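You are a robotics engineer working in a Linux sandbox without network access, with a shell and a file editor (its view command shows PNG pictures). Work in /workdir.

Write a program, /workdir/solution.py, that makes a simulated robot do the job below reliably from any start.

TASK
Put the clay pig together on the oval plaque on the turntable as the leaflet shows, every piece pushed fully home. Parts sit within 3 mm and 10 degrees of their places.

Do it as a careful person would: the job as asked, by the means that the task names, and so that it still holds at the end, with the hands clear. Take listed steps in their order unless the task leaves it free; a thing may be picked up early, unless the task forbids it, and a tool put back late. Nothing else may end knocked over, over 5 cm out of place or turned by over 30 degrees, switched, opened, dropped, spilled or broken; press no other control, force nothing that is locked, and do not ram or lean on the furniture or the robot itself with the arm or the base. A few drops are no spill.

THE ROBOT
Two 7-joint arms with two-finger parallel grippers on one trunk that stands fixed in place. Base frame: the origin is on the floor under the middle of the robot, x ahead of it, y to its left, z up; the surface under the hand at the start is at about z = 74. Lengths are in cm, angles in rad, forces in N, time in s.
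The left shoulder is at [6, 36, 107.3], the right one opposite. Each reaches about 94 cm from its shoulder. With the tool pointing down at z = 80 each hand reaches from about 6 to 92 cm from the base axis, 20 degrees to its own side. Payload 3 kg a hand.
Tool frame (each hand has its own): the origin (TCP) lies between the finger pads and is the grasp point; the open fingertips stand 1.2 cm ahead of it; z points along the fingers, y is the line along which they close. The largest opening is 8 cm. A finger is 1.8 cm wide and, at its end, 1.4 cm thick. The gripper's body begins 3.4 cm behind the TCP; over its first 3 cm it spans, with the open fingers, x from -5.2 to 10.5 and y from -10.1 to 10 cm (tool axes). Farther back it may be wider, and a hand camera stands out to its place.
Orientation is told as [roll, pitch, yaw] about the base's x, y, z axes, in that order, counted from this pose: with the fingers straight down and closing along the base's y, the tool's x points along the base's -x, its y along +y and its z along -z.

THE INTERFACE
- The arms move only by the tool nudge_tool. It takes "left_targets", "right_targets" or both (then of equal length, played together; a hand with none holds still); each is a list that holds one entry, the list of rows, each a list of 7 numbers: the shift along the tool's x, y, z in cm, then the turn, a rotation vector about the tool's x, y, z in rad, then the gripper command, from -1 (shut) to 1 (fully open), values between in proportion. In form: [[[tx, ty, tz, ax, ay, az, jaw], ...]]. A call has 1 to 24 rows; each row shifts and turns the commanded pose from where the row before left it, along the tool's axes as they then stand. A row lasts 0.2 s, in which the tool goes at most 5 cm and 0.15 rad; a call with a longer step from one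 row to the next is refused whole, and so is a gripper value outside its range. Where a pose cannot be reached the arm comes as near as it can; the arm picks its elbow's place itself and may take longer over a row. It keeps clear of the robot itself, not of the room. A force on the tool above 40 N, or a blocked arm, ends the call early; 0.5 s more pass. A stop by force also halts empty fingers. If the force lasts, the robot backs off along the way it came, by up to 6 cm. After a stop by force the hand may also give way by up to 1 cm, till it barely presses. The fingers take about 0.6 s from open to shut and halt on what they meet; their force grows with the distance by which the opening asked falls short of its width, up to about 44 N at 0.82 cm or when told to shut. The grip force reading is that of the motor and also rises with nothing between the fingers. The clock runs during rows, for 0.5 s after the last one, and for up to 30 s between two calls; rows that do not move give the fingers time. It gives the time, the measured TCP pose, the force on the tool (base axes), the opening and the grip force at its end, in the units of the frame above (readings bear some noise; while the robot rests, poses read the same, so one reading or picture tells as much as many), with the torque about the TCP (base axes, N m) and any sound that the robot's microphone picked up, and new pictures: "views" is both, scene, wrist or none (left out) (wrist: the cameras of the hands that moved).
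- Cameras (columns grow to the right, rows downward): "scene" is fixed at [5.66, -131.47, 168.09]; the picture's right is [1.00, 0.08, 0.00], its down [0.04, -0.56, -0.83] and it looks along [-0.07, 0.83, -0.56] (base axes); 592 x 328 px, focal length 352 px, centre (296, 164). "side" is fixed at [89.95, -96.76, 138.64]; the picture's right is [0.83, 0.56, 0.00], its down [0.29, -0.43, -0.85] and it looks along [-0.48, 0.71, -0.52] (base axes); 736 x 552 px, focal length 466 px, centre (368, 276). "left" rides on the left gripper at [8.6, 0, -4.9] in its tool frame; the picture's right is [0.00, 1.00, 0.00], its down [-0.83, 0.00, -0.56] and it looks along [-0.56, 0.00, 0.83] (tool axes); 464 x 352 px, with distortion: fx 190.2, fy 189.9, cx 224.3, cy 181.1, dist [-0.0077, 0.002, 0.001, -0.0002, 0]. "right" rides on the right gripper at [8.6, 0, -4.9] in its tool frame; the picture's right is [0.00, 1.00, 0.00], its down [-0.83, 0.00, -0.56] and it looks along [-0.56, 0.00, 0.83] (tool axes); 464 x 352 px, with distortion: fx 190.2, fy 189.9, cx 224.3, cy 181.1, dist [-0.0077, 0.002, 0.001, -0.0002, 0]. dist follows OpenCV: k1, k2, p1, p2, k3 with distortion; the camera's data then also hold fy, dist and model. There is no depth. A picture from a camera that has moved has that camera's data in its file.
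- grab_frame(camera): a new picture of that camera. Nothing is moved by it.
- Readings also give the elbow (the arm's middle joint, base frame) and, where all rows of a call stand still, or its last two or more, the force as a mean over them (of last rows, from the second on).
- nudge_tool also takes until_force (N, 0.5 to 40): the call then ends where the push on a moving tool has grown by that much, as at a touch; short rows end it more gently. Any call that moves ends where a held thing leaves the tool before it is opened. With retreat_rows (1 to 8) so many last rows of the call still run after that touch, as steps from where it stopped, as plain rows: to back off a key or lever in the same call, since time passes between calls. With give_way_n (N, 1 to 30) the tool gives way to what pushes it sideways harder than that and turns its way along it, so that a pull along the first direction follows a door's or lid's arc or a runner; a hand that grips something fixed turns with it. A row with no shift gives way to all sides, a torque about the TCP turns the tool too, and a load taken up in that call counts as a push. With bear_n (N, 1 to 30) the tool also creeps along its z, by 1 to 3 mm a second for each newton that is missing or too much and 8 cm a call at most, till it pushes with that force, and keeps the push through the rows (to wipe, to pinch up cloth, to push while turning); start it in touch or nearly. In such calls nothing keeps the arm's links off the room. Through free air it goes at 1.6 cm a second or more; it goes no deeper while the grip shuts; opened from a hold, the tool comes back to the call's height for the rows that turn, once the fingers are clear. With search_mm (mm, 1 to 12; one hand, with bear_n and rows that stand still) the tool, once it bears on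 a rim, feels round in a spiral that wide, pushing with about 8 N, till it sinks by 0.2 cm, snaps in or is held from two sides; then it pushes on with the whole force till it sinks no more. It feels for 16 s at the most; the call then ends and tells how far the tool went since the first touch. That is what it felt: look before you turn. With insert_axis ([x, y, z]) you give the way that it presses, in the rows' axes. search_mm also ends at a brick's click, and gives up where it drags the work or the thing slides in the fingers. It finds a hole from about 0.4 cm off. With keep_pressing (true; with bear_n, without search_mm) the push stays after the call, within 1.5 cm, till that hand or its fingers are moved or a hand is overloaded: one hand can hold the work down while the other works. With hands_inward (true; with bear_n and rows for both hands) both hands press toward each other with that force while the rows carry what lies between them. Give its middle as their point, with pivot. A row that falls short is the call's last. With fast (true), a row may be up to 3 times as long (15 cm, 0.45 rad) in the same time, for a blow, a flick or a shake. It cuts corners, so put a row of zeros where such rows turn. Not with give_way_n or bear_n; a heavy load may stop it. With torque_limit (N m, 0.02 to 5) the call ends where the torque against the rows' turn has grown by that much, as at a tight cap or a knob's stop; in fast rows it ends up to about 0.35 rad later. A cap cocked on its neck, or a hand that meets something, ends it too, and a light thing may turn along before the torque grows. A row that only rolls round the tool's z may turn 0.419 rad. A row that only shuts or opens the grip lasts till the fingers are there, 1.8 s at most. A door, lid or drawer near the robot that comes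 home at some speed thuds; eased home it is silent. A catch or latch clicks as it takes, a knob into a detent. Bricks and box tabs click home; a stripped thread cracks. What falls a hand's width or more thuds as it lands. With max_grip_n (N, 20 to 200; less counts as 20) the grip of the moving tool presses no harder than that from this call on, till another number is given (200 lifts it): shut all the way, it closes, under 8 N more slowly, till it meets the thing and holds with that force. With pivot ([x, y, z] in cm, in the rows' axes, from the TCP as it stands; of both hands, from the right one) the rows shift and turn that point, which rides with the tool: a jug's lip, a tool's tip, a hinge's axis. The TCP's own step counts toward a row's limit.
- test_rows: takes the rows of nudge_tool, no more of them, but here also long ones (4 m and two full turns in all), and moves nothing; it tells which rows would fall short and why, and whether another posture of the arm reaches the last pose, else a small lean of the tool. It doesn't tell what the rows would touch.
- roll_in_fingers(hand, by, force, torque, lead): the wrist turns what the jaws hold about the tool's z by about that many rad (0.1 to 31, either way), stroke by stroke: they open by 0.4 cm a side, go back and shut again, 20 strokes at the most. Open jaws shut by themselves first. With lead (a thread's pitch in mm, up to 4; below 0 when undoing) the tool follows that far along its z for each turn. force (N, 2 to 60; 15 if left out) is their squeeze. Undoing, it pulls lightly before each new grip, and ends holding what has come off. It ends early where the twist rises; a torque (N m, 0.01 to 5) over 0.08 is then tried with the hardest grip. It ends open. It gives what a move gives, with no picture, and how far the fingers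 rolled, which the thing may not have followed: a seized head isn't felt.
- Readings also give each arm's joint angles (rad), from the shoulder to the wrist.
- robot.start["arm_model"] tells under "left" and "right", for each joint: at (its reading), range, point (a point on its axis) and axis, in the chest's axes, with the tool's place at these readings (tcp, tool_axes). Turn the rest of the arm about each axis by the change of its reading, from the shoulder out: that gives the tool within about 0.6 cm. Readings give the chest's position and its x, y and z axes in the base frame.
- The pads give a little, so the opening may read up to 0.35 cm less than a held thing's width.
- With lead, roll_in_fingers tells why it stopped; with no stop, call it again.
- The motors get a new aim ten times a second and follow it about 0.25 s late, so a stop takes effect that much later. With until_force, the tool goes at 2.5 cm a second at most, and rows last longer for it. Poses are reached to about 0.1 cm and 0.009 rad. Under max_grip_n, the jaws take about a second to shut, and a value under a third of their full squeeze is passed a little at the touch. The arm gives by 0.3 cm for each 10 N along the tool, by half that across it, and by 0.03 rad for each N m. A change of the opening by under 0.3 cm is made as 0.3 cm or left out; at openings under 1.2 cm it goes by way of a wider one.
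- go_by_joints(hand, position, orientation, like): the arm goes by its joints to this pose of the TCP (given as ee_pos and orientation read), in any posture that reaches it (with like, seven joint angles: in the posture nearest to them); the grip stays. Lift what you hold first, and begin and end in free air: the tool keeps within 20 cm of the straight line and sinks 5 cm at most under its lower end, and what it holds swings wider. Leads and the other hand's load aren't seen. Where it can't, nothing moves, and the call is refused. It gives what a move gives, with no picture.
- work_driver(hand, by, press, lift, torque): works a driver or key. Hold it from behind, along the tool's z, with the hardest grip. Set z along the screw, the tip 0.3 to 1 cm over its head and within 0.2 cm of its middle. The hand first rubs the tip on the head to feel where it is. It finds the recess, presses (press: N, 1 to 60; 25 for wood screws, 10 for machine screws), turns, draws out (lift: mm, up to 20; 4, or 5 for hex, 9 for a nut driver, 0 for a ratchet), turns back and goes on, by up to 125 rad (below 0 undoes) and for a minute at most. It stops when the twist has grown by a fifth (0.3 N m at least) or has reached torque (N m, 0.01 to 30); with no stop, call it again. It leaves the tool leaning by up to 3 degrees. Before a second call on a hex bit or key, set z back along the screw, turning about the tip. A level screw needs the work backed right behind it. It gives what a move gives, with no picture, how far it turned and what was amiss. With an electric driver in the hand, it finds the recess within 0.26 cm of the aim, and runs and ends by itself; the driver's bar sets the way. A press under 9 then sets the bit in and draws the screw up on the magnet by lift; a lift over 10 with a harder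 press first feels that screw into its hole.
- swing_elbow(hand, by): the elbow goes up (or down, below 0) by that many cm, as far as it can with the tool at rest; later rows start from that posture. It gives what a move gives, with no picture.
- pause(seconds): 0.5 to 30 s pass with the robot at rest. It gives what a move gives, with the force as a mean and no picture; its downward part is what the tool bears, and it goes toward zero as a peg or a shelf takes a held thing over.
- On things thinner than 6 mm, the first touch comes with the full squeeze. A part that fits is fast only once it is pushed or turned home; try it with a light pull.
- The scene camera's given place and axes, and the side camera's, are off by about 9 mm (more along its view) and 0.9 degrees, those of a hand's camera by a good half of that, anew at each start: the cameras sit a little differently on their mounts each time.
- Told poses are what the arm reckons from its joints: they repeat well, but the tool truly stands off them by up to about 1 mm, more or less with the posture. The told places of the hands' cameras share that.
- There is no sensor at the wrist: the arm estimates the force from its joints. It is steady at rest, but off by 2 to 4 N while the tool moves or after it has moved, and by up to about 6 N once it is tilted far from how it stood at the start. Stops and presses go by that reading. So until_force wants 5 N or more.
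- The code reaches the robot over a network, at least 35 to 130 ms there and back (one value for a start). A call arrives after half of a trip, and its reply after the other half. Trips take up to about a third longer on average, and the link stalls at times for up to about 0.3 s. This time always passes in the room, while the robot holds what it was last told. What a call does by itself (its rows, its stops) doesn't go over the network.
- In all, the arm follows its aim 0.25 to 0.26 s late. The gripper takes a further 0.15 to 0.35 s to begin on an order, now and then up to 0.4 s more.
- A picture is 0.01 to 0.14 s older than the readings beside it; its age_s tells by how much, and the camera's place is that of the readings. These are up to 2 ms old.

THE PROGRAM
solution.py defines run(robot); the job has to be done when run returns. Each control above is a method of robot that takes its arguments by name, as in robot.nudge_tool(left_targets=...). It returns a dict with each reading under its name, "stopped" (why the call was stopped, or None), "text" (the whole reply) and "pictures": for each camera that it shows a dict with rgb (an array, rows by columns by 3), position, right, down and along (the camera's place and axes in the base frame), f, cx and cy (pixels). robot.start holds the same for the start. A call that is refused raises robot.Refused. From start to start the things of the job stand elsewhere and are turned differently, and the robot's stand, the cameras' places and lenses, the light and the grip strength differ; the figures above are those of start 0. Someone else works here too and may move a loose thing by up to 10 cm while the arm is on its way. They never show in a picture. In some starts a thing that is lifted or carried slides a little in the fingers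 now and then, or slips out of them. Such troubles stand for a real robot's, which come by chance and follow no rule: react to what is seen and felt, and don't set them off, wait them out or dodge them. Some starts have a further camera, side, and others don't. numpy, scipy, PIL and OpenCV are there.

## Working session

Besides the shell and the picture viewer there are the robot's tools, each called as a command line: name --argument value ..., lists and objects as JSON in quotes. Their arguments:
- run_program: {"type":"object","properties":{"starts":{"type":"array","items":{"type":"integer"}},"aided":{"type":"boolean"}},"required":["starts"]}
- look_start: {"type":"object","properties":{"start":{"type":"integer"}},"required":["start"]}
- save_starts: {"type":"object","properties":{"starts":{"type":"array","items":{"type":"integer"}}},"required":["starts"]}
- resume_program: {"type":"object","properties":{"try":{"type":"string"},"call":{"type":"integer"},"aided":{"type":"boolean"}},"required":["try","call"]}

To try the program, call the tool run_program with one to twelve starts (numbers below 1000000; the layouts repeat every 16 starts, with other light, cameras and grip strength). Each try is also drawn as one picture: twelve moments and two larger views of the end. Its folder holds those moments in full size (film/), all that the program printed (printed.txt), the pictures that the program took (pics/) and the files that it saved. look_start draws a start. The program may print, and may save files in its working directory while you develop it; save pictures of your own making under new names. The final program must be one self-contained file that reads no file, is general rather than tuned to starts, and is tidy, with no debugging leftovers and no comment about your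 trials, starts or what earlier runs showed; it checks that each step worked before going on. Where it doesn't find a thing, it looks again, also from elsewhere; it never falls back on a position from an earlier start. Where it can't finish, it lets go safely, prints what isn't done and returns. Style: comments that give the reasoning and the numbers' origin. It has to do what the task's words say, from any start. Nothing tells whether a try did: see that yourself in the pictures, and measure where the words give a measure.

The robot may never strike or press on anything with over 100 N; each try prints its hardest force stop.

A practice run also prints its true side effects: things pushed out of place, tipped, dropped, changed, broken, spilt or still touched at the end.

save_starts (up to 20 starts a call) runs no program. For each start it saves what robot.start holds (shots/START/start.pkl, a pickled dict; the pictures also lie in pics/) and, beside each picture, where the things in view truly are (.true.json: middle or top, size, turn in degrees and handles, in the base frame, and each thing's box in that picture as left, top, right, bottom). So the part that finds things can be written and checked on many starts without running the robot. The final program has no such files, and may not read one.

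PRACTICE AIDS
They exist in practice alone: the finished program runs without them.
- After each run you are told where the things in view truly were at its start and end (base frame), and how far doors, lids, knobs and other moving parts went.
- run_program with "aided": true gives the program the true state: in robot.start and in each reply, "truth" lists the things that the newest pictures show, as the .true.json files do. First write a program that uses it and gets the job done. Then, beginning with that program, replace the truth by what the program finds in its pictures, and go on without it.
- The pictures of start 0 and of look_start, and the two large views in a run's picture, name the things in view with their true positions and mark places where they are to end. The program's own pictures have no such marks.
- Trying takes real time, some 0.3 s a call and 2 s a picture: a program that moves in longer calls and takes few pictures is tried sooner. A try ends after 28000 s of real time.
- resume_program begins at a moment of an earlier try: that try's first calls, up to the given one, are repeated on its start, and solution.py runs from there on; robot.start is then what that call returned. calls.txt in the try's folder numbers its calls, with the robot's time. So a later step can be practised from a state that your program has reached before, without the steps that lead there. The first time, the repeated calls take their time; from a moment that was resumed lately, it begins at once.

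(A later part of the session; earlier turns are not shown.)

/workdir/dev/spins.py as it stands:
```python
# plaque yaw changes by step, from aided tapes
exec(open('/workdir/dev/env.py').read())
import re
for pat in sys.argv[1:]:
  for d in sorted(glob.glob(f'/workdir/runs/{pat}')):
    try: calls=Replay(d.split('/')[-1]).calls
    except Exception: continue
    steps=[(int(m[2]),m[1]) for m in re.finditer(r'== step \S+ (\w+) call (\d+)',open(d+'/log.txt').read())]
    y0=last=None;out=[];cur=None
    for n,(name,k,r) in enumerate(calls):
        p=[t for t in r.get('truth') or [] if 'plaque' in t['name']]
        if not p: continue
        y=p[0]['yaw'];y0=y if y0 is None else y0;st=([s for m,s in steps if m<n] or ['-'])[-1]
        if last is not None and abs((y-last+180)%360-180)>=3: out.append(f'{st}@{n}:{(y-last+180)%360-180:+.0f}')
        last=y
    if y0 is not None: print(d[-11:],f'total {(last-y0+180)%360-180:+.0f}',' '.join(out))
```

run_program --starts '[84,66,67,69,70,71,72,73,74,76,77,81]' --aided true

```text
start 84: the program ran to its end; ended at 1136 s after 721 calls; force stops 0; side effects: none; picture: runs/027_start84/film.png
truly, at the start (base frame, cm): clay arm middle [58.3, -26.4, 75.7], turned 98.0 degrees; clay arm middle [85.0, -22.2, 75.7], turned 12.0 degrees; curly clay tail middle [83.0, -26.7, 75.6], turned -39.0 degrees; clay pig body middle [77.1, 28.0, 77.6], turned -90.0 degrees; clay collar middle [85.0, 16.1, 75.4], turned -140.0 degrees; clay snout middle [87.0, 1.1, 75.3], turned -32.0 degrees; pointed clay hat middle [79.7, -17.5, 76.9], turned -99.0 degrees; clay ear middle [87.1, -15.3, 75.9], turned 33.0 degrees; clay ear middle [69.3, -36.5, 75.5], turned -31.0 degrees; clay pig head middle [77.1, 39.0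, 77.2], turned -90.0 degrees; clay trotter middle [62.7, 37.2, 75.9], turned -116.0 degrees; clay trotter middle [65.0, 32.4, 75.9], turned -169.0 degrees; clay apple middle [55.5, 18.5, 76.1], turned 72.0 degrees; oval clay plaque middle [70.1, 5.0, 85.9], turned -90.0 degrees; figure turntable plate middle [70.1, 5.0, 80.3], turned to 0.0 degrees (shut 0.0, open 360.0); dowel block middle [69.1, -23.0, 75.8], turned -90.0 degrees
truly, at the end (base frame, cm): clay arm middle [69.3, 3.0, 86.1], turned -38.0 degrees; clay arm middle [69.1, 7.8, 86.1], turned -137.0 degrees; curly clay tail middle [74.5, 5.6, 84.4], turned 104.0 degrees; clay pig body middle [71.4, 5.5, 85.0], turned -87.0 degrees; clay collar middle [71.3, 5.5, 88.3], turned -139.0 degrees; clay snout middle [68.8, 5.5, 91.0], turned 92.0 degrees; pointed clay hat middle [71.5, 5.5, 94.4], turned -147.0 degrees; clay ear middle [71.5, 2.9, 93.0], turned -89.0 degrees; clay ear middle [71.4, 8.2, 93.0], turned 92.0 degrees; clay pig head middle [71.5, 5.6, 91.2], turned -88.0 degrees; clay trotter middle [66.6, 7.9, 83.3], turned -88.0 degrees; clay trotter middle [66.8, 2.8, 83.3], turned -89.0 degrees; clay apple middle [70.5, -0.2, 83.5], turned 146.0 degrees
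truly, parts that move: figure turntable plate turns from 0 (shut) to 360 (open) degrees: 0 at the start, -1.6 to 3.3 on the way, 3.3 at the end

start 66: the program ran to its end; ended at 1097 s after 726 calls; force stops 0; side effects: none; picture: runs/027_start66/film.png
truly, at the start (base frame, cm): clay arm middle [72.7, -40.6, 75.7], turned -25.0 degrees; clay arm middle [48.0, -47.8, 75.7], turned -158.0 degrees; curly clay tail middle [44.8, -44.5, 75.6], turned -175.0 degrees; clay pig body middle [67.1, 13.0, 77.6], turned -90.0 degrees; clay collar middle [56.3, 27.9, 75.4], turned -29.0 degrees; clay snout middle [52.9, -53.3, 76.2], turned -116.0 degrees; pointed clay hat middle [70.2, -44.8, 76.9], turned 39.0 degrees; clay ear middle [49.1, -33.6, 75.5], turned 16.0 degrees; clay ear middle [47.7, -43.5, 75.5], turned -86.0 degrees; clay pig head middle [67.1, 24.0, 77.2], turned -90.0 degrees; clay trotter middle [80.4, 16.8, 75.0], turned -1.0 degrees; clay trotter middle [74.5, 6.1, 75.9], turned -65.0 degrees; clay apple middle [51.2, 7.3, 76.1], turned 84.0 degrees; dowel block middle [59.1, -38.0, 75.8], turned -90.0 degrees; oval clay plaque middle [60.1, -10.0, 85.9], turned -90.0 degrees; figure turntable plate middle [60.1, -10.0, 80.3], turned to 0.0 degrees (shut 0.0, open 360.0)
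truly, at the end (base frame, cm): clay arm middle [59.4, -12.4, 86.1], turned -35.0 degrees; clay arm middle [59.0, -7.7, 86.1], turned -109.0 degrees; curly clay tail middle [64.5, -9.6, 84.4], turned 65.0 degrees; clay pig body middle [61.4, -9.9, 85.0], turned -84.0 degrees; clay collar middle [61.4, -9.9, 88.3], turned -29.0 degrees; clay snout middle [58.9, -10.0, 91.0], turned -85.0 degrees; pointed clay hat middle [61.5, -9.8, 94.4], turned -18.0 degrees; clay ear middle [61.2, -7.1, 93.0], turned 94.0 degrees; clay ear middle [61.7, -12.5, 93.0], turned 95.0 degrees; clay pig head middle [61.5, -9.8, 91.2], turned -85.0 degrees; clay trotter middle [56.4, -7.7, 83.3], turned -85.0 degrees; clay trotter middle [56.9, -12.9, 83.3], turned -84.0 degrees; clay apple middle [60.8, -15.7, 83.5], turned 176.0 degrees; dowel block middle [59.1, -38.0, 75.8], turned -90.0 degrees; oval clay plaque middle [60.3, -10.0, 85.9], turned -84.0 degrees; figure turntable plate middle [60.1, -10.0, 80.3], turned to 5.4 degrees (shut 0.0, open 360.0)
truly, parts that move: figure turntable plate turns from 0 (shut) to 360 (open) degrees: 0 at the start, 0 to 5.4 on the way, 5.4 at the end

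start 67: the program ran to its end; ended at 989 s after 691 calls; force stops 0; side effects: none; picture: runs/027_start67/film.png
truly, at the start (base frame, cm): clay arm middle [60.9, -50.3, 75.7], turned 77.0 degrees; clay arm middle [62.5, -27.0, 75.7], turned -61.0 degrees; curly clay tail middle [68.1, -49.9, 75.6], turned 161.0 degrees; clay pig body middle [67.1, 13.0, 77.6], turned -90.0 degrees; clay collar middle [52.5, 28.9, 75.4], turned -89.0 degrees; clay snout middle [56.2, -52.4, 76.2], turned 110.0 degrees; pointed clay hat middle [47.7, -25.9, 76.9], turned 38.0 degrees; clay ear middle [73.3, -27.4, 75.5], turned 13.0 degrees; clay ear middle [47.0, -33.3, 75.5], turned -83.0 degrees; clay pig head middle [67.1, 24.0, 77.2], turned -90.0 degrees; clay trotter middle [76.5, 20.6, 75.9], turned -24.0 degrees; clay trotter middle [82.1, 4.9, 75.2], turned 115.0 degrees; clay apple middle [50.8, 7.3, 76.1], turned 6.0 degrees; oval clay plaque middle [60.1, -10.0, 85.9], turned -90.0 degrees; figure turntable plate middle [60.1, -10.0, 80.3], turned to 0.0 degrees (shut 0.0, open 360.0); dowel block middle [59.1, -38.0, 75.8], turned -90.0 degrees
truly, at the end (base frame, cm): clay arm middle [59.4, -12.1, 86.1], turned -49.0 degrees; clay arm middle [59.2, -7.4, 86.1], turned -111.0 degrees; curly clay tail middle [64.6, -9.6, 84.4], turned 91.0 degrees; clay pig body middle [61.5, -9.7, 85.0], turned -88.0 degrees; clay collar middle [61.5, -9.6, 88.3], turned -90.0 degrees; clay snout middle [59.0, -9.7, 91.0], turned 92.0 degrees; pointed clay hat middle [61.6, -9.7, 94.4], turned 36.0 degrees; clay ear middle [61.5, -7.0, 93.0], turned 92.0 degrees; clay ear middle [61.7, -12.3, 93.0], turned 90.0 degrees; clay pig head middle [61.7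, -9.6, 91.2], turned -88.0 degrees; clay trotter middle [56.9, -12.4, 83.3], turned -88.0 degrees; clay trotter middle [56.7, -7.2, 83.3], turned -87.0 degrees; clay apple middle [60.6, -15.4, 83.5], turned 94.0 degrees; dowel block middle [59.1, -38.0, 75.8], turned -90.0 degrees; oval clay plaque middle [60.4, -9.7, 85.9], turned -88.0 degrees; figure turntable plate middle [60.1, -10.0, 80.3], turned to 2.0 degrees (shut 0.0, open 360.0)
truly, parts that move: figure turntable plate turns from 0 (shut) to 360 (open) degrees: 0 at the start, -2.3 to 3.9 on the way, 2 at the end

start 69: the program ran to its end; ended at 1174 s after 755 calls; force stops 0; side effects: none; picture: runs/027_start69/film.png
truly, at the start (base frame, cm): clay arm middle [54.7, -53.1, 75.7], turned -68.0 degrees; clay arm middle [68.2, -53.4, 75.7], turned 14.0 degrees; curly clay tail middle [76.5, -43.6, 75.6], turned 20.0 degrees; clay pig body middle [72.1, 13.0, 77.6], turned -90.0 degrees; clay collar middle [57.0, 24.9, 75.4], turned 60.0 degrees; clay snout middle [49.6, -25.9, 76.2], turned 108.0 degrees; pointed clay hat middle [60.3, -50.1, 76.9], turned 2.0 degrees; clay ear middle [54.3, -33.1, 75.5], turned -6.0 degrees; clay ear middle [74.9, -31.4, 75.5], turned 117.0 degrees; clay pig head middle [72.1, 24.0, 77.2], turned -90.0 degrees; clay trotter middle [75.9, 3.5, 75.9], turned -151.0 degrees; clay trotter middle [50.9, 4.0, 75.9], turned 105.0 degrees; clay apple middle [64.9, 14.7, 76.1], turned 0.0 degrees; dowel block middle [64.1, -38.0, 75.8], turned -90.0 degrees; oval clay plaque middle [65.1, -10.0, 85.9], turned -90.0 degrees; figure turntable plate middle [65.1, -10.0, 80.3], turned to -0.0 degrees (shut 0.0, open 360.0)
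truly, at the end (base frame, cm): clay arm middle [64.0, -7.6, 86.1], turned -142.0 degrees; clay arm middle [63.8, -12.3, 86.1], turned -46.0 degrees; curly clay tail middle [69.2, -10.2, 84.4], turned 98.0 degrees; clay pig body middle [66.1, -10.1, 85.0], turned -93.0 degrees; clay collar middle [66.1, -10.0, 88.3], turned 58.0 degrees; clay snout middle [63.6, -9.9, 91.0], turned -94.0 degrees; pointed clay hat middle [66.1, -10.0, 94.4], turned -3.0 degrees; clay ear middle [66.0, -12.7, 93.0], turned 87.0 degrees; clay ear middle [66.4, -7.4, 93.0], turned 86.0 degrees; clay pig head middle [66.2, -10.0, 91.2], turned -94.0 degrees; clay trotter middle [61.6, -7.1, 83.3], turned -90.0 degrees; clay trotter middle [61.2, -12.3, 83.3], turned -93.0 degrees; clay apple middle [64.5, -15.6, 83.5], turned -16.0 degrees; dowel block middle [64.1, -38.0, 75.8], turned -90.0 degrees; oval clay plaque middle [64.9, -10.0, 85.9], turned -94.0 degrees; figure turntable plate middle [64.7, -10.0, 80.3], turned to -6.6 degrees (shut 0.0, open 360.0)
truly, parts that move: figure turntable plate turns from 0 (shut) to 360 (open) degrees: -0 at the start, -8.7 to 2 on the way, -6.6 at the end

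start 70: the program ran to its end; ended at 933 s after 631 calls; force stops 0; side effects: none; picture: runs/027_start70/film.png
truly, at the start (base frame, cm): clay arm middle [77.7, -24.5, 75.7], turned -74.0 degrees; clay arm middle [71.0, -48.5, 75.7], turned -155.0 degrees; curly clay tail middle [48.9, -22.3, 75.6], turned 23.0 degrees; clay pig body middle [72.1, 18.0, 77.6], turned -90.0 degrees; clay collar middle [49.4, 18.0, 75.4], turned 58.0 degrees; clay snout middle [68.7, -22.6, 76.2], turned -30.0 degrees; pointed clay hat middle [77.9, -37.3, 76.9], turned -14.0 degrees; clay ear middle [64.9, -48.6, 75.5], turned 15.0 degrees; clay ear middle [53.4, -37.1, 75.5], turned 58.0 degrees; clay pig head middle [72.1, 29.0, 77.2], turned -90.0 degrees; clay trotter middle [62.1, 20.2, 75.9], turned -37.0 degrees; clay trotter middle [50.0, 26.2, 75.9], turned -55.0 degrees; clay apple middle [49.7, 32.2, 76.1], turned -108.0 degrees; oval clay plaque middle [65.1, -5.0, 85.9], turned -90.0 degrees; figure turntable plate middle [65.1, -5.0, 80.3], turned to -0.0 degrees (shut 0.0, open 360.0); dowel block middle [64.1, -33.0, 75.8], turned -90.0 degrees
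truly, at the end (base frame, cm): clay arm middle [63.9, -2.7, 86.1], turned -137.0 degrees; clay arm middle [64.1, -7.5, 86.1], turned -39.0 degrees; curly clay tail middle [69.3, -4.9, 84.4], turned 95.0 degrees; clay pig body middle [66.2, -5.0, 85.0], turned -88.0 degrees; clay collar middle [66.2, -5.0, 88.3], turned 64.0 degrees; clay snout middle [63.6, -5.0, 91.0], turned 90.0 degrees; pointed clay hat middle [66.3, -5.0, 94.4], turned -63.0 degrees; clay ear middle [66.3, -7.7, 93.0], turned 89.0 degrees; clay ear middle [66.3, -2.3, 93.0], turned 90.0 degrees; clay pig head middle [66.3, -5.0, 91.2], turned -90.0 degrees; clay trotter middle [61.4, -2.5, 83.3], turned -89.0 degrees; clay trotter middle [61.5, -7.7, 83.3], turned -88.0 degrees; clay apple middle [65.2, -10.8, 83.5], turned -106.0 degrees; dowel block middle [64.1, -33.0, 75.8], turned -90.0 degrees
truly, parts that move: figure turntable plate turns from 0 (shut) to 360 (open) degrees: -0 at the start, -2.4 to 1.6 on the way, 1.5 at the end

start 71: the program ran to its end; ended at 1104 s after 733 calls; force stops 0; side effects: none; picture: runs/027_start71/film.png
truly, at the start (base frame, cm): clay arm middle [49.3, -15.7, 75.7], turned 2.0 degrees; clay arm middle [49.5, -34.8, 75.7], turned -104.0 degrees; curly clay tail middle [49.2, -24.1, 75.6], turned -34.0 degrees; clay pig body middle [67.1, 28.0, 77.6], turned -90.0 degrees; clay collar middle [75.0, 27.1, 75.4], turned -24.0 degrees; clay snout middle [63.9, -10.0, 76.2], turned 56.0 degrees; pointed clay hat middle [58.8, -13.4, 76.9], turned 176.0 degrees; clay ear middle [70.7, -20.1, 75.5], turned -45.0 degrees; clay ear middle [69.0, -16.1, 75.5], turned -179.0 degrees; clay pig head middle [67.1, 39.0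, 77.2], turned -90.0 degrees; clay trotter middle [45.9, 19.4, 75.9], turned 84.0 degrees; clay trotter middle [54.4, 45.4, 75.9], turned -126.0 degrees; clay apple middle [73.4, 16.4, 76.1], turned 9.0 degrees; oval clay plaque middle [60.1, 5.0, 85.9], turned -90.0 degrees; dowel block middle [59.1, -23.0, 75.8], turned -90.0 degrees; figure turntable plate middle [60.1, 5.0, 80.3], turned to -0.0 degrees (shut 0.0, open 360.0)
truly, at the end (base frame, cm): clay arm middle [59.1, 8.1, 86.1], turned -140.0 degrees; clay arm middle [59.1, 3.3, 86.1], turned -43.0 degrees; curly clay tail middle [64.4, 5.6, 84.4], turned 101.0 degrees; clay pig body middle [61.3, 5.7, 85.0], turned -91.0 degrees; clay collar middle [61.4, 5.6, 88.3], turned -20.0 degrees; clay snout middle [58.8, 5.6, 91.0], turned 92.0 degrees; pointed clay hat middle [61.4, 5.7, 94.4], turned 176.0 degrees; clay ear middle [61.4, 3.0, 93.0], turned 92.0 degrees; clay ear middle [61.3, 8.3, 93.0], turned 91.0 degrees; clay pig head middle [61.4, 5.7, 91.2], turned -88.0 degrees; clay trotter middle [56.5, 8.1, 83.3], turned -92.0 degrees; clay trotter middle [56.6, 3.0, 83.3], turned -90.0 degrees; clay apple middle [60.2, -0.1, 83.5], turned -99.0 degrees; dowel block middle [59.1, -23.0, 75.8], turned -90.0 degrees; oval clay plaque middle [60.2, 5.6, 85.9], turned -89.0 degrees; figure turntable plate middle [60.2, 5.6, 80.3], turned to 1.3 degrees (shut 0.0, open 360.0)
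truly, parts that move: figure turntable plate turns from 0 (shut) to 360 (open) degrees: -0 at the start, -0 to 6 on the way, 1.3 at the end

start 72: the program ran to its end; ended at 1103 s after 792 calls; force stops 0; side effects: none; picture: runs/027_start72/film.png
truly, at the start (base frame, cm): clay arm middle [74.5, -40.8, 75.7], turned 177.0 degrees; clay arm middle [68.7, -35.9, 75.7], turned 159.0 degrees; curly clay tail middle [45.4, -30.4, 75.6], turned -40.0 degrees; clay pig body middle [67.1, 13.0, 77.6], turned -90.0 degrees; clay collar middle [66.8, 33.5, 75.4], turned -36.0 degrees; clay snout middle [59.5, -26.8, 76.2], turned -173.0 degrees; pointed clay hat middle [70.3, -27.3, 76.9], turned -138.0 degrees; clay ear middle [52.5, -49.3, 75.5], turned -78.0 degrees; clay ear middle [57.1, -50.5, 75.5], turned 107.0 degrees; clay pig head middle [67.1, 24.0, 77.2], turned -90.0 degrees; clay trotter middle [49.3, 29.5, 75.9], turned 108.0 degrees; clay trotter middle [45.5, 0.1, 75.9], turned 37.0 degrees; clay apple middle [47.7, 10.2, 76.1], turned -70.0 degrees; oval clay plaque middle [60.1, -10.0, 85.9], turned -90.0 degrees; figure turntable plate middle [60.1, -10.0, 80.3], turned to -0.0 degrees (shut 0.0, open 360.0); dowel block middle [59.1, -38.0, 75.8], turned -90.0 degrees
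truly, at the end (base frame, cm): clay arm middle [54.1, -11.8, 86.1], turned -45.0 degrees; clay arm middle [54.5, -7.1, 86.1], turned -118.0 degrees; curly clay tail middle [59.5, -9.9, 84.4], turned -5.0 degrees; clay pig body middle [56.4, -9.6, 85.0], turned -95.0 degrees; clay collar middle [56.5, -9.6, 88.3], turned -44.0 degrees; clay snout middle [53.9, -9.5, 91.0], turned 88.0 degrees; pointed clay hat middle [56.6, -9.6, 94.4], turned 9.0 degrees; clay ear middle [56.6, -6.9, 93.0], turned 88.0 degrees; clay ear middle [56.4, -12.3, 93.0], turned 86.0 degrees; clay pig head middle [56.6, -9.6, 91.2], turned -92.0 degrees; clay trotter middle [51.5, -11.8, 83.3], turned -96.0 degrees; clay trotter middle [51.9, -6.6, 83.3], turned -96.0 degrees; clay apple middle [54.9, -15.2, 83.5], turned -102.0 degrees; dowel block middle [59.2, -38.1, 75.8], turned -90.0 degrees; oval clay plaque middle [55.3, -9.5, 85.9], turned -95.0 degrees; figure turntable plate middle [60.2, -10.1, 80.3], turned to -8.9 degrees (shut 0.0, open 360.0)
truly, parts that move: figure turntable plate turns from 0 (shut) to 360 (open) degrees: -0 at the start, -10.5 to 3.1 on the way, -8.9 at the end

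start 73: the program ran to its end; ended at 1163 s after 818 calls; force stops 0; side effects: none; picture: runs/027_start73/film.png
truly, at the start (base frame, cm): clay arm middle [46.2, -42.0, 75.7], turned -178.0 degrees; clay arm middle [74.8, -33.6, 75.7], turned 156.0 degrees; curly clay tail middle [42.7, -40.1, 75.7], turned -139.0 degrees; clay pig body middle [67.1, 13.0, 77.6], turned -90.0 degrees; clay collar middle [43.9, 21.4, 75.4], turned 159.0 degrees; clay snout middle [51.3, -50.8, 76.2], turned -92.0 degrees; pointed clay hat middle [69.4, -39.2, 76.9], turned 59.0 degrees; clay ear middle [59.0, -48.3, 75.5], turned 148.0 degrees; clay ear middle [53.3, -26.6, 75.5], turned -112.0 degrees; clay pig head middle [67.1, 24.0, 77.2], turned -90.0 degrees; clay trotter middle [75.2, 25.7, 75.9], turned -107.0 degrees; clay trotter middle [42.7, 8.9, 75.6], turned 96.0 degrees; clay apple middle [72.2, 2.4, 76.1], turned -13.0 degrees; oval clay plaque middle [60.1, -10.0, 85.9], turned -90.0 degrees; figure turntable plate middle [60.1, -10.0, 80.3], turned to 0.0 degrees (shut 0.0, open 360.0); dowel block middle [59.1, -38.0, 75.8], turned -90.0 degrees
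truly, at the end (base frame, cm): clay arm middle [59.1, -7.6, 86.1], turned -111.0 degrees; clay arm middle [59.4, -12.3, 86.1], turned -48.0 degrees; curly clay tail middle [64.5, -9.6, 84.4], turned 82.0 degrees; clay pig body middle [61.4, -9.8, 85.0], turned -87.0 degrees; clay collar middle [61.4, -9.8, 88.3], turned 154.0 degrees; clay snout middle [58.9, -9.9, 91.0], turned -88.0 degrees; pointed clay hat middle [61.5, -9.9, 94.4], turned 1.0 degrees; clay ear middle [61.6, -12.5, 93.0], turned 90.0 degrees; clay ear middle [61.4, -7.2, 93.1], turned 80.0 degrees; clay pig head middle [61.5, -9.8, 91.2], turned -88.0 degrees; clay trotter middle [56.6, -7.4, 83.3], turned -89.0 degrees; clay trotter middle [56.8, -12.5, 83.3], turned -87.0 degrees; clay apple middle [60.5, -15.6, 83.5], turned -139.0 degrees; dowel block middle [59.1, -38.0, 75.8], turned -90.0 degrees; oval clay plaque middle [60.3, -9.8, 85.9], turned -88.0 degrees; figure turntable plate middle [60.1, -10.0, 80.3], turned to 2.1 degrees (shut 0.0, open 360.0)
truly, parts that move: figure turntable plate turns from 0 (shut) to 360 (open) degrees: 0 at the start, -1.8 to 5.3 on the way, 2.1 at the end

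start 74: the program ran to its end; ended at 1020 s after 685 calls; force stops 0; side effects: none; picture: runs/027_start74/film.png
truly, at the start (base frame, cm): clay arm middle [59.0, -47.6, 75.7], turned -9.0 degrees; clay arm middle [74.1, -37.5, 75.7], turned -179.0 degrees; curly clay tail middle [73.9, -40.7, 75.6], turned -142.0 degrees; clay pig body middle [67.1, 18.0, 77.6], turned -90.0 degrees; clay collar middle [54.6, 38.1, 75.4], turned 13.0 degrees; clay snout middle [65.1, -46.8, 76.2], turned -18.0 degrees; pointed clay hat middle [76.1, -21.5, 76.9], turned 75.0 degrees; clay ear middle [68.8, -24.9, 75.5], turned 38.0 degrees; clay ear middle [75.9, -28.7, 75.5], turned -33.0 degrees; clay pig head middle [67.1, 29.0, 77.2], turned -90.0 degrees; clay trotter middle [47.1, 14.8, 75.9], turned -161.0 degrees; clay trotter middle [66.9, 11.1, 75.9], turned -127.0 degrees; clay apple middle [53.2, 10.9, 76.1], turned -69.0 degrees; oval clay plaque middle [60.1, -5.0, 85.9], turned -90.0 degrees; figure turntable plate middle [60.1, -5.0, 80.3], turned to 0.0 degrees (shut 0.0, open 360.0); dowel block middle [59.1, -33.0, 75.8], turned -90.0 degrees
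truly, at the end (base frame, cm): clay arm middle [59.2, -2.3, 86.1], turned -129.0 degrees; clay arm middle [59.2, -7.0, 86.1], turned -40.0 degrees; curly clay tail middle [64.5, -4.6, 84.4], turned 102.0 degrees; clay pig body middle [61.4, -4.6, 85.0], turned -89.0 degrees; clay collar middle [61.4, -4.6, 88.3], turned 12.0 degrees; clay snout middle [58.8, -4.5, 91.0], turned 88.0 degrees; pointed clay hat middle [61.4, -4.6, 94.4], turned 28.0 degrees; clay ear middle [61.5, -1.9, 93.0], turned 88.0 degrees; clay ear middle [61.3, -7.3, 93.0], turned 88.0 degrees; clay pig head middle [61.5, -4.6, 91.2], turned -92.0 degrees; clay trotter middle [56.6, -7.2, 83.3], turned -89.0 degrees; clay trotter middle [56.6, -2.0, 83.3], turned -91.0 degrees; clay apple middle [60.2, -10.3, 83.5], turned 112.0 degrees; dowel block middle [59.1, -33.0, 75.8], turned -90.0 degrees; oval clay plaque middle [60.2, -4.6, 85.9], turned -90.0 degrees
truly, parts that move: figure turntable plate turns from 0 (shut) to 360 (open) degrees: 0 at the start, -5.6 to 1.9 on the way, 0.2 at the end

start 76: the program ran to its end; ended at 970 s after 633 calls; force stops 0; side effects: none; picture: runs/027_start76/film.png
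truly, at the start (base frame, cm): clay arm middle [75.6, -41.9, 75.7], turned 86.0 degrees; clay arm middle [65.0, -47.8, 75.7], turned 6.0 degrees; curly clay tail middle [51.7, -23.9, 75.6], turned 87.0 degrees; clay pig body middle [72.1, 18.0, 77.6], turned -90.0 degrees; clay collar middle [51.6, 31.9, 75.4], turned -149.0 degrees; clay snout middle [82.1, -27.0, 75.3], turned -49.0 degrees; pointed clay hat middle [50.7, -36.8, 76.9], turned 168.0 degrees; clay ear middle [48.1, -30.9, 75.9], turned 66.0 degrees; clay ear middle [52.8, -42.7, 75.5], turned 37.0 degrees; clay pig head middle [72.1, 29.0, 77.2], turned -90.0 degrees; clay trotter middle [50.6, 19.7, 75.9], turned -7.0 degrees; clay trotter middle [79.3, 19.2, 75.9], turned 150.0 degrees; clay apple middle [80.3, 13.7, 76.1], turned 166.0 degrees; dowel block middle [64.1, -33.0, 75.8], turned -90.0 degrees; oval clay plaque middle [65.1, -5.0, 85.9], turned -90.0 degrees; figure turntable plate middle [65.1, -5.0, 80.3], turned to -0.0 degrees (shut 0.0, open 360.0)
truly, at the end (base frame, cm): clay arm middle [64.0, -2.7, 86.1], turned -135.0 degrees; clay arm middle [64.3, -7.4, 86.1], turned -37.0 degrees; curly clay tail middle [69.4, -4.7, 84.4], turned 105.0 degrees; clay pig body middle [66.3, -4.9, 85.0], turned -86.0 degrees; clay collar middle [66.3, -4.9, 88.3], turned -141.0 degrees; clay snout middle [63.8, -4.9, 91.0], turned -89.0 degrees; pointed clay hat middle [66.4, -4.9, 94.4], turned -151.0 degrees; clay ear middle [66.4, -7.6, 93.0], turned 91.0 degrees; clay ear middle [66.3, -2.2, 93.0], turned 90.0 degrees; clay pig head middle [66.4, -4.9, 91.2], turned -89.0 degrees; clay trotter middle [61.8, -7.8, 83.3], turned -87.0 degrees; clay trotter middle [61.5, -2.6, 83.3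], turned -84.0 degrees; clay apple middle [65.6, -10.7, 83.5], turned 167.0 degrees; dowel block middle [64.1, -33.0, 75.8], turned -90.0 degrees
truly, parts that move: figure turntable plate turns from 0 (shut) to 360 (open) degrees: -0 at the start, -1.8 to 5.5 on the way, 3.8 at the end

start 77: the program ran to its end; ended at 1087 s after 717 calls; force stops 0; side effects: none; picture: runs/027_start77/film.png
truly, at the start (base frame, cm): clay arm middle [66.7, -47.4, 75.7], turned -23.0 degrees; clay arm middle [44.6, -50.2, 75.7], turned -83.0 degrees; curly clay tail middle [38.8, -35.5, 75.6], turned 141.0 degrees; clay pig body middle [62.1, 13.0, 77.6], turned -90.0 degrees; clay collar middle [43.3, 9.4, 75.4], turned 12.0 degrees; clay snout middle [48.3, -50.6, 76.5], turned -129.0 degrees; pointed clay hat middle [41.9, -39.0, 75.8], turned -56.0 degrees; clay ear middle [39.7, -31.9, 75.5], turned -147.0 degrees; clay ear middle [50.4, -51.4, 75.5], turned 104.0 degrees; clay pig head middle [62.1, 24.0, 77.2], turned -90.0 degrees; clay trotter middle [45.8, 17.1, 75.9], turned 40.0 degrees; clay trotter middle [44.5, 24.0, 75.9], turned 83.0 degrees; clay apple middle [69.4, 3.7, 76.1], turned 67.0 degrees; oval clay plaque middle [55.1, -10.0, 85.9], turned -90.0 degrees; figure turntable plate middle [55.1, -10.0, 80.3], turned to -0.0 degrees (shut 0.0, open 360.0); dowel block middle [54.1, -38.0, 75.8], turned -90.0 degrees
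truly, at the end (base frame, cm): clay arm middle [54.3, -12.4, 86.1], turned -46.0 degrees; clay arm middle [53.9, -7.7, 86.1], turned -112.0 degrees; curly clay tail middle [59.4, -9.7, 84.4], turned 102.0 degrees; clay pig body middle [56.3, -9.9, 85.0], turned -85.0 degrees; clay collar middle [56.4, -9.9, 88.3], turned 16.0 degrees; clay snout middle [53.7, -10.1, 91.0], turned -85.0 degrees; pointed clay hat middle [56.4, -9.9, 94.4], turned 145.0 degrees; clay ear middle [56.5, -12.6, 93.0], turned 94.0 degrees; clay ear middle [56.1, -7.2, 93.0], turned 95.0 degrees; clay pig head middle [56.4, -9.9, 91.2], turned -86.0 degrees; clay trotter middle [51.7, -12.8, 83.3], turned -86.0 degrees; clay trotter middle [51.4, -7.6, 83.3], turned -85.0 degrees; clay apple middle [55.6, -15.7, 83.5], turned 74.0 degrees; dowel block middle [54.1, -38.0, 75.8], turned -90.0 degrees; oval clay plaque middle [55.2, -10.0, 85.9], turned -86.0 degrees; figure turntable plate middle [55.1, -10.0, 80.3], turned to 4.1 degrees (shut 0.0, open 360.0)
truly, parts that move: figure turntable plate turns from 0 (shut) to 360 (open) degrees: -0 at the start, -0.1 to 7.8 on the way, 4.1 at the end

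start 81: the program ran to its end; ended at 1012 s after 697 calls; force stops 0; side effects: none; picture: runs/027_start81/film.png
truly, at the start (base frame, cm): clay arm middle [38.2, -18.0, 76.0], turned 19.0 degrees; clay arm middle [37.9, -29.8, 76.0], turned -118.0 degrees; curly clay tail middle [66.0, -35.6, 75.6], turned 40.0 degrees; clay pig body middle [62.1, 13.0, 77.6], turned -90.0 degrees; clay collar middle [41.4, 19.0, 75.4], turned 174.0 degrees; clay snout middle [43.8, -26.4, 76.2], turned 65.0 degrees; pointed clay hat middle [66.3, -27.9, 76.9], turned 149.0 degrees; clay ear middle [55.5, -51.2, 75.5], turned 56.0 degrees; clay ear middle [67.2, -32.0, 75.5], turned -85.0 degrees; clay pig head middle [62.1, 24.0, 77.2], turned -90.0 degrees; clay trotter middle [50.6, 18.6, 75.9], turned -37.0 degrees; clay trotter middle [36.0, 9.1, 75.1], turned -150.0 degrees; clay apple middle [56.1, 28.5, 76.1], turned 143.0 degrees; oval clay plaque middle [55.1, -10.0, 85.9], turned -90.0 degrees; figure turntable plate middle [55.1, -10.0, 80.3], turned to 0.0 degrees (shut 0.0, open 360.0); figure ware board middle [55.1, -10.0, 74.4], turned -90.0 degrees
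truly, at the end (base frame, cm): clay arm middle [54.3, -7.8, 86.1], turned 10.0 degrees; clay arm middle [54.4, -12.5, 86.2], turned 127.0 degrees; curly clay tail middle [59.6, -9.9, 84.4], turned 81.0 degrees; clay pig body middle [56.5, -10.1, 85.0], turned -88.0 degrees; clay collar middle [56.5, -10.0, 88.3], turned 170.0 degrees; clay snout middle [54.0, -10.2, 91.0], turned 93.0 degrees; pointed clay hat middle [56.6, -10.1, 94.4], turned 122.0 degrees; clay ear middle [56.7, -12.7, 93.0], turned 93.0 degrees; clay ear middle [56.4, -7.4, 93.0], turned 90.0 degrees; clay pig head middle [56.6, -10.0, 91.2], turned -87.0 degrees; clay trotter middle [51.9, -12.8, 83.3], turned -88.0 degrees; clay trotter middle [51.7, -7.6, 83.3], turned -88.0 degrees; clay apple middle [55.6, -15.8, 83.5], turned 116.0 degrees; dowel block middle [54.1, -38.0, 75.8], turned -90.0 degrees; oval clay plaque middle [55.4, -10.1, 85.9], turned -88.0 degrees; figure turntable plate middle [55.1, -10.0, 80.3], turned to 2.5 degrees (shut 0.0, open 360.0)
truly, parts that move: figure turntable plate turns from 0 (shut) to 360 (open) degrees: 0 at the start, -0.4 to 5.4 on the way, 2.5 at the end
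```

```bash
cd /workdir; export OPENBLAS_NUM_THREADS=1; cat dev/judge.py; python3 dev/judge.py '027*'; python3 dev/spins.py '027*'; grep -h "^Step\|Trace" runs/027*/log.txt | sort | uniq -c
```

```text
# final true offsets (mm), tilt and roll of every seated part, from the last truth of an aided run
exec(open('/workdir/dev/env.py').read())
def judge(truth):
    T=[t for t in truth if t['name'] in NAMES];get=lambda k:[t for t in T if NAMES[t['name']]==k];out=[]
    for kind,host,S in STEPS:
        if not get(kind) or not get(host): out.append(kind+' ?');continue
        G=true_thing(get(host)[0]).T@S;t=min(get(kind),key=lambda t:np.linalg.norm(t['centre']-G[:3,3]));zc=t['size'][2]/2-1.2*(KINDS[kind].stroke==DOWEL)
        d=(place(inverse(G),t['centre'])-zc*EZ)*10;dt=t['tilt']-np.degrees(np.arccos(np.clip(G[2,2],-1,1)));n=KINDS[kind].turns
        dy=(t['yaw']-yaw(G)+180/n)%(360/n)-180/n if n else 0
        out.append(f"{kind[:4]} {np.linalg.norm(d):.1f}/{d[2]:.1f} t{dt:.0f}"+(f" y{dy:.1f}" if n else ''))
    return ' | '.join(out)
if __name__=='__main__':
  for pat in sys.argv[1:]:
    for d in sorted(glob.glob(f'/workdir/runs/{pat}')):
        last={}
        for name,k,r in Replay(d.split('/')[-1]).calls:
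            tr=r.get('truth') or []
            for nm in {t['name'] for t in tr}:
                ts=[t for t in tr if t['name']==nm]
                if len(ts)>=len(last.get(nm,[])): last[nm]=ts
        print(d[-11:],judge(sum(last.values(),[])))
027_start66 body 1.0/0.3 t0 y0.0 | appl 1.3/0.8 t0 | trot 1.2/0.3 t0 y0.0 | trot 0.8/0.3 t0 y-1.0 | arm 2.0/0.4 t8 | arm 2.4/0.9 t6 | coll 1.0/0.2 t0 | tail 1.1/0.1 t6 | head 0.8/0.1 t0 y-1.0 | snou 1.6/0.5 t9 y0.0 | ear 2.8/0.2 t8 y0.0 | ear 2.9/0.2 t7 y-1.0 | hat 0.3/-0.3 t0
027_start67 body 1.1/0.3 t0 y0.0 | appl 0.9/0.8 t0 | trot 0.6/0.3 t0 y0.0 | trot 0.3/0.3 t0 y1.0 | arm 1.8/0.3 t8 | arm 2.2/0.9 t6 | coll 1.2/0.2 t0 | tail 1.0/0.0 t6 | head 1.2/0.1 t0 y0.0 | snou 2.3/1.4 t9 y0.0 | ear 2.9/0.1 t8 y-2.0 | ear 2.5/-0.6 t8 y0.0 | hat 1.4/-0.3 t0
027_start69 body 0.3/0.3 t0 y1.0 | appl 1.5/0.8 t0 | trot 1.2/0.3 t0 y1.0 | trot 1.4/0.3 t0 y4.0 | arm 1.7/0.2 t6 | arm 2.3/1.0 t8 | coll 0.9/0.2 t0 | tail 1.2/0.0 t6 | head 1.3/0.1 t0 y0.0 | snou 1.7/0.4 t9 y0.0 | ear 2.8/0.2 t8 y1.0 | ear 2.2/-0.6 t8 y0.0 | hat 1.0/-0.3 t0
027_start70 body 0.4/0.3 t0 y1.0 | appl 1.4/0.8 t0 | trot 0.8/0.3 t0 y1.0 | trot 0.9/0.3 t0 y0.0 | arm 2.4/1.0 t8 | arm 2.2/0.9 t6 | coll 0.3/0.2 t0 | tail 1.0/0.0 t5 | head 1.0/0.1 t0 y-1.0 | snou 2.2/1.4 t9 y0.0 | ear 2.8/0.1 t8 y-1.0 | ear 2.8/0.1 t8 y0.0 | hat 0.3/-0.3 t0
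027_start71 body 1.3/0.3 t0 y-2.0 | appl 1.3/0.8 t0 | trot 0.9/0.3 t0 y-1.0 | trot 0.7/0.3 t0 y-3.0 | arm 2.4/0.9 t6 | arm 2.2/0.9 t8 | coll 0.3/0.2 t0 | tail 1.1/0.0 t6 | head 0.8/0.1 t0 y1.0 | snou 1.5/0.4 t9 y0.0 | ear 2.9/0.1 t8 y0.0 | ear 2.2/-0.6 t8 y-1.0 | hat 0.3/-0.3 t0
027_start72 body 1.0/0.3 t0 y0.0 | appl 1.3/0.8 t0 | trot 0.5/0.3 t0 y-1.0 | trot 0.5/0.3 t0 y-1.0 | arm 2.0/0.2 t8 | arm 1.6/-0.2 t8 | coll 0.2/0.2 t0 | tail 1.1/0.1 t6 | head 1.1/0.1 t0 y3.0 | snou 2.3/1.4 t9 y0.0 | ear 3.0/0.1 t8 y-2.0 | ear 2.9/0.1 t7 y0.0 | hat 0.3/-0.3 t0
027_start73 body 1.1/0.3 t0 y1.0 | appl 1.0/0.8 t0 | trot 0.6/0.3 t0 y1.0 | trot 1.0/0.3 t0 y-1.0 | arm 2.0/0.4 t8 | arm 1.7/0.2 t6 | coll 1.1/0.2 t0 | tail 1.1/0.1 t6 | head 0.4/0.1 t0 y0.0 | snou 1.5/0.4 t9 y0.0 | ear 2.8/0.1 t8 y-2.0 | ear 1.4/0.0 t7 y-12.0 | hat 1.0/-0.3 t0
027_start74 body 0.3/0.3 t0 y1.0 | appl 0.9/0.8 t0 | trot 0.4/0.3 t0 y1.0 | trot 0.4/0.3 t0 y-1.0 | arm 2.2/0.9 t8 | arm 1.8/0.2 t8 | coll 0.2/0.2 t0 | tail 1.2/0.0 t6 | head 1.0/0.1 t0 y-2.0 | snou 2.3/1.4 t9 y0.0 | ear 3.0/0.1 t8 y0.0 | ear 2.9/0.1 t8 y0.0 | hat 1.0/-0.3 t0
027_start76 body 1.0/0.3 t0 y0.0 | appl 0.8/0.8 t0 | trot 0.8/0.3 t0 y-1.0 | trot 1.1/0.3 t0 y2.0 | arm 1.9/0.4 t8 | arm 1.8/0.2 t8 | coll 1.0/0.2 t0 | tail 1.1/0.1 t6 | head 0.2/0.1 t0 y-3.0 | snou 1.6/0.4 t9 y0.0 | ear 2.8/0.1 t8 y0.0 | ear 2.8/0.1 t8 y-1.0 | hat 0.3/-0.3 t0
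027_start77 body 1.0/0.3 t0 y1.0 | appl 0.8/0.8 t0 | trot 1.0/0.3 t0 y0.0 | trot 0.5/0.3 t0 y1.0 | arm 1.9/0.4 t8 | arm 2.3/0.9 t6 | coll 0.3/0.2 t0 | tail 1.3/0.1 t5 | head 0.2/0.1 t0 y0.0 | snou 2.3/1.4 t9 y1.0 | ear 2.9/0.1 t8 y0.0 | ear 3.1/0.2 t8 y1.0 | hat 0.3/-0.3 t0
027_start81 body 1.1/0.3 t0 y0.0 | appl 0.9/0.8 t0 | trot 0.6/0.3 t0 y0.0 | trot 0.3/0.3 t0 y0.0 | arm 1.1/0.7 t6 | arm 1.9/0.2 t8 | coll 1.2/0.2 t0 | tail 1.4/0.1 t6 | head 0.6/0.1 t0 y1.0 | snou 1.7/0.5 t9 y0.0 | ear 2.8/0.1 t8 y0.0 | ear 2.3/-0.6 t7 y-3.0 | hat 1.0/-0.3 t0
027_start84 body 1.1/0.3 t0 y1.0 | appl 0.9/0.8 t0 | trot 0.6/0.3 t0 y-1.0 | trot 1.0/0.3 t0 y0.0 | arm 2.3/1.0 t8 | arm 2.3/0.8 t8 | coll 2.0/0.2 t0 | tail 1.2/0.0 t6 | head 0.6/0.1 t0 y0.0 | snou 2.3/1.4 t9 y0.0 | ear 2.9/0.1 t8 y-1.0 | ear 2.2/-0.6 t8 y0.0 | hat 1.0/-0.3 t0
027_start66 total +6 
027_start67 total +2 arm@357:-4
027_start69 total -4 arm@366:-7
027_start70 total +1 
027_start71 total +1 arm@249:+3
027_start72 total -5 arm@292:-3 tail@487:-3
027_start73 total +2 
027_start74 total +0 arm@296:-3 arm@299:+3 arm@302:-6 head@425:+4
027_start76 total +4 head@420:+6
027_start77 total +4 ear@578:+4
027_start81 total +2 ear@627:-3
027_start84 total +2 arm@269:+4
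      3 Step 10: the snout is not where it was seen.
      1 Step 12: the grip on the ear failed.
      1 Step 13: the hat is not where it was seen.
      1 Step 3: the grip on the trotter failed.
      2 Step 3: the trotter is not where it was seen.
      1 Step 3: there is no free way.
      1 Step 4: the trotter is not where it was seen.
      1 Step 8: the tail does not go home.
```

```bash
cd /workdir; export OPENBLAS_NUM_THREADS=1; ./lg 027_start72 -m | sed -E 's/( mo:-)+/ mo-/g' | grep -E "^tail" | cut -c1-3000; ./lg 027_start73 -m | sed -E 's/( mo:-)+/ mo-/g' | grep -E "^ear" | tail -3| cut -c1-1500
```

```text
tail@345: insp .21 .39 .62 .15 .58 .62 mo:r10.0 .69 .39 .59
tail@360: se:c0.4 .40 .50 n2[0 0 31][0 1 0]T[1 -9 29] -1d .33 .37 n2[0 0 15][0 0 0]T[0 -8 15] 0d .29 .43 n2[0 -1 13][0 1 0]T[0 -8 12] 0d .33 .38 n2[2 -2 19][0 1 0]T[0 -7 18] 0d .35 .40 n2[0 0 17][0 1 0]T[0 -9 15] -1d .28 .39 n2[0 -1 13][-1 1 0]T[1 -8 12] -1d .17 .34 n2[0 -4 13][0 1 0]T[1 -5 12] -1d .32 .41 n2[1 -4 20][0 1 0]T[1 -4 19] -1d .36 .40 n2[-1 1 16][-1 0 0]T[1 -10 16] -2d .25 .33 n2[-1 0 13][-1 -1 0]T[2 -9 12] -2d .24 .29 n2[-1 -3 13][-1 -1 0]T[2 -7 12] -2d .29 .33 n2[0 -3 19][-1 -1 0]T[2 -6 18] -2d .30 .35 n2[0 -1 17][1 0 0]T[0 -8 16] 1d .28 .37 n2[0 -2 16][1 0 0]T[0 -7 15] 1d .19 .33 n2[0 -3 12][1 1 0]T[1 -6 12] 1d .17 .39 n2[1 -6 12][1 1 0]T[1 -3 12] 1d .28 .32 n2[1 -6 20][1 1 0]T[1 -3 20] 1d .37 .36 n2[-2 0 16][0 -1 0]T[3 -9 16] -1d .21 .36 n2[-3 -3 13][0 -2 0]T[4 -7 12] -1d .22 .39 n2[-3 -4 13][0 -2 0]T[4 -4 12] -1d .32 .37 n2[-2 -4 19][0 -1 0]T[3 -4 18] -1d .31 .36 n2[1 0 16][0 2 0]T[-2 -8 16] -1d .16 .32 n2[1 -1 13][0 0 0]T[-1 -7 12] -1d .18 .32 n2[1 -3 13][0 0 0]T[-1 -5 12] -1d .27 .34 n2[0 -4 19][0 -1 0]T[1 -4 18] -1d <Step 8: the tail does not go home>
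tail@440: lay .45 .57
tail@451: insp .52 .50 .50 .17 .46 .63 .64 .24 .63 .64 .64 .29 .64 .64 mo:r9.8 .66 .56 .59
tail@465: se:c0.4 .54 .64 n2[0 -1 32][0 2 0]T[0 2 32] 2d .45 .56 n2[0 0 16][0 0 0]T[1 1 16] 2d .42 .49 n2[1 0 8][0 0 0]T[0 0 8] 3d .34 .46 n2[0 0 3][0 0 0]T[0 0 4] 4d .12 .24 n2[0 0 0][0 1 0]T[1 0 0] 4d v0/0 v28/1 ok [0 1 0] 6d
ear@695: insp .83 .83 mo- make mo- mo:r10.9 sh:r9.1 .78 .37 .77 lay .70 !#712 stopped in row 6 (right hand): the force on the tool changed by as muc!
ear@714: insp .80 .80 mo:r10.9 .76 .53 .60
ear@727: se:c3.6 .37 .42 .48 n2[-1 -1 32][0 0 12]T[0 1 32] 0d .65 .67 n2[-1 -1 32][1 -1 10]T[0 1 32] 0d .53 .58 n2[1 0 16][0 0 0]T[-1 -1 15] 1d .52 .60 n2[0 0 16][0 0 0]T[0 0 16] 1d .41 .47 n2[1 1 7][0 0 0]T[0 -1 6] 1d .42 .45 n2[0 0 4][0 0 0]T[0 0 4] 1d .35 .41 n2[1 1 0][-1 0 1]T[-1 0 -1] 1d v10/0 v43/2 ok [-1 0 0] 7d
```

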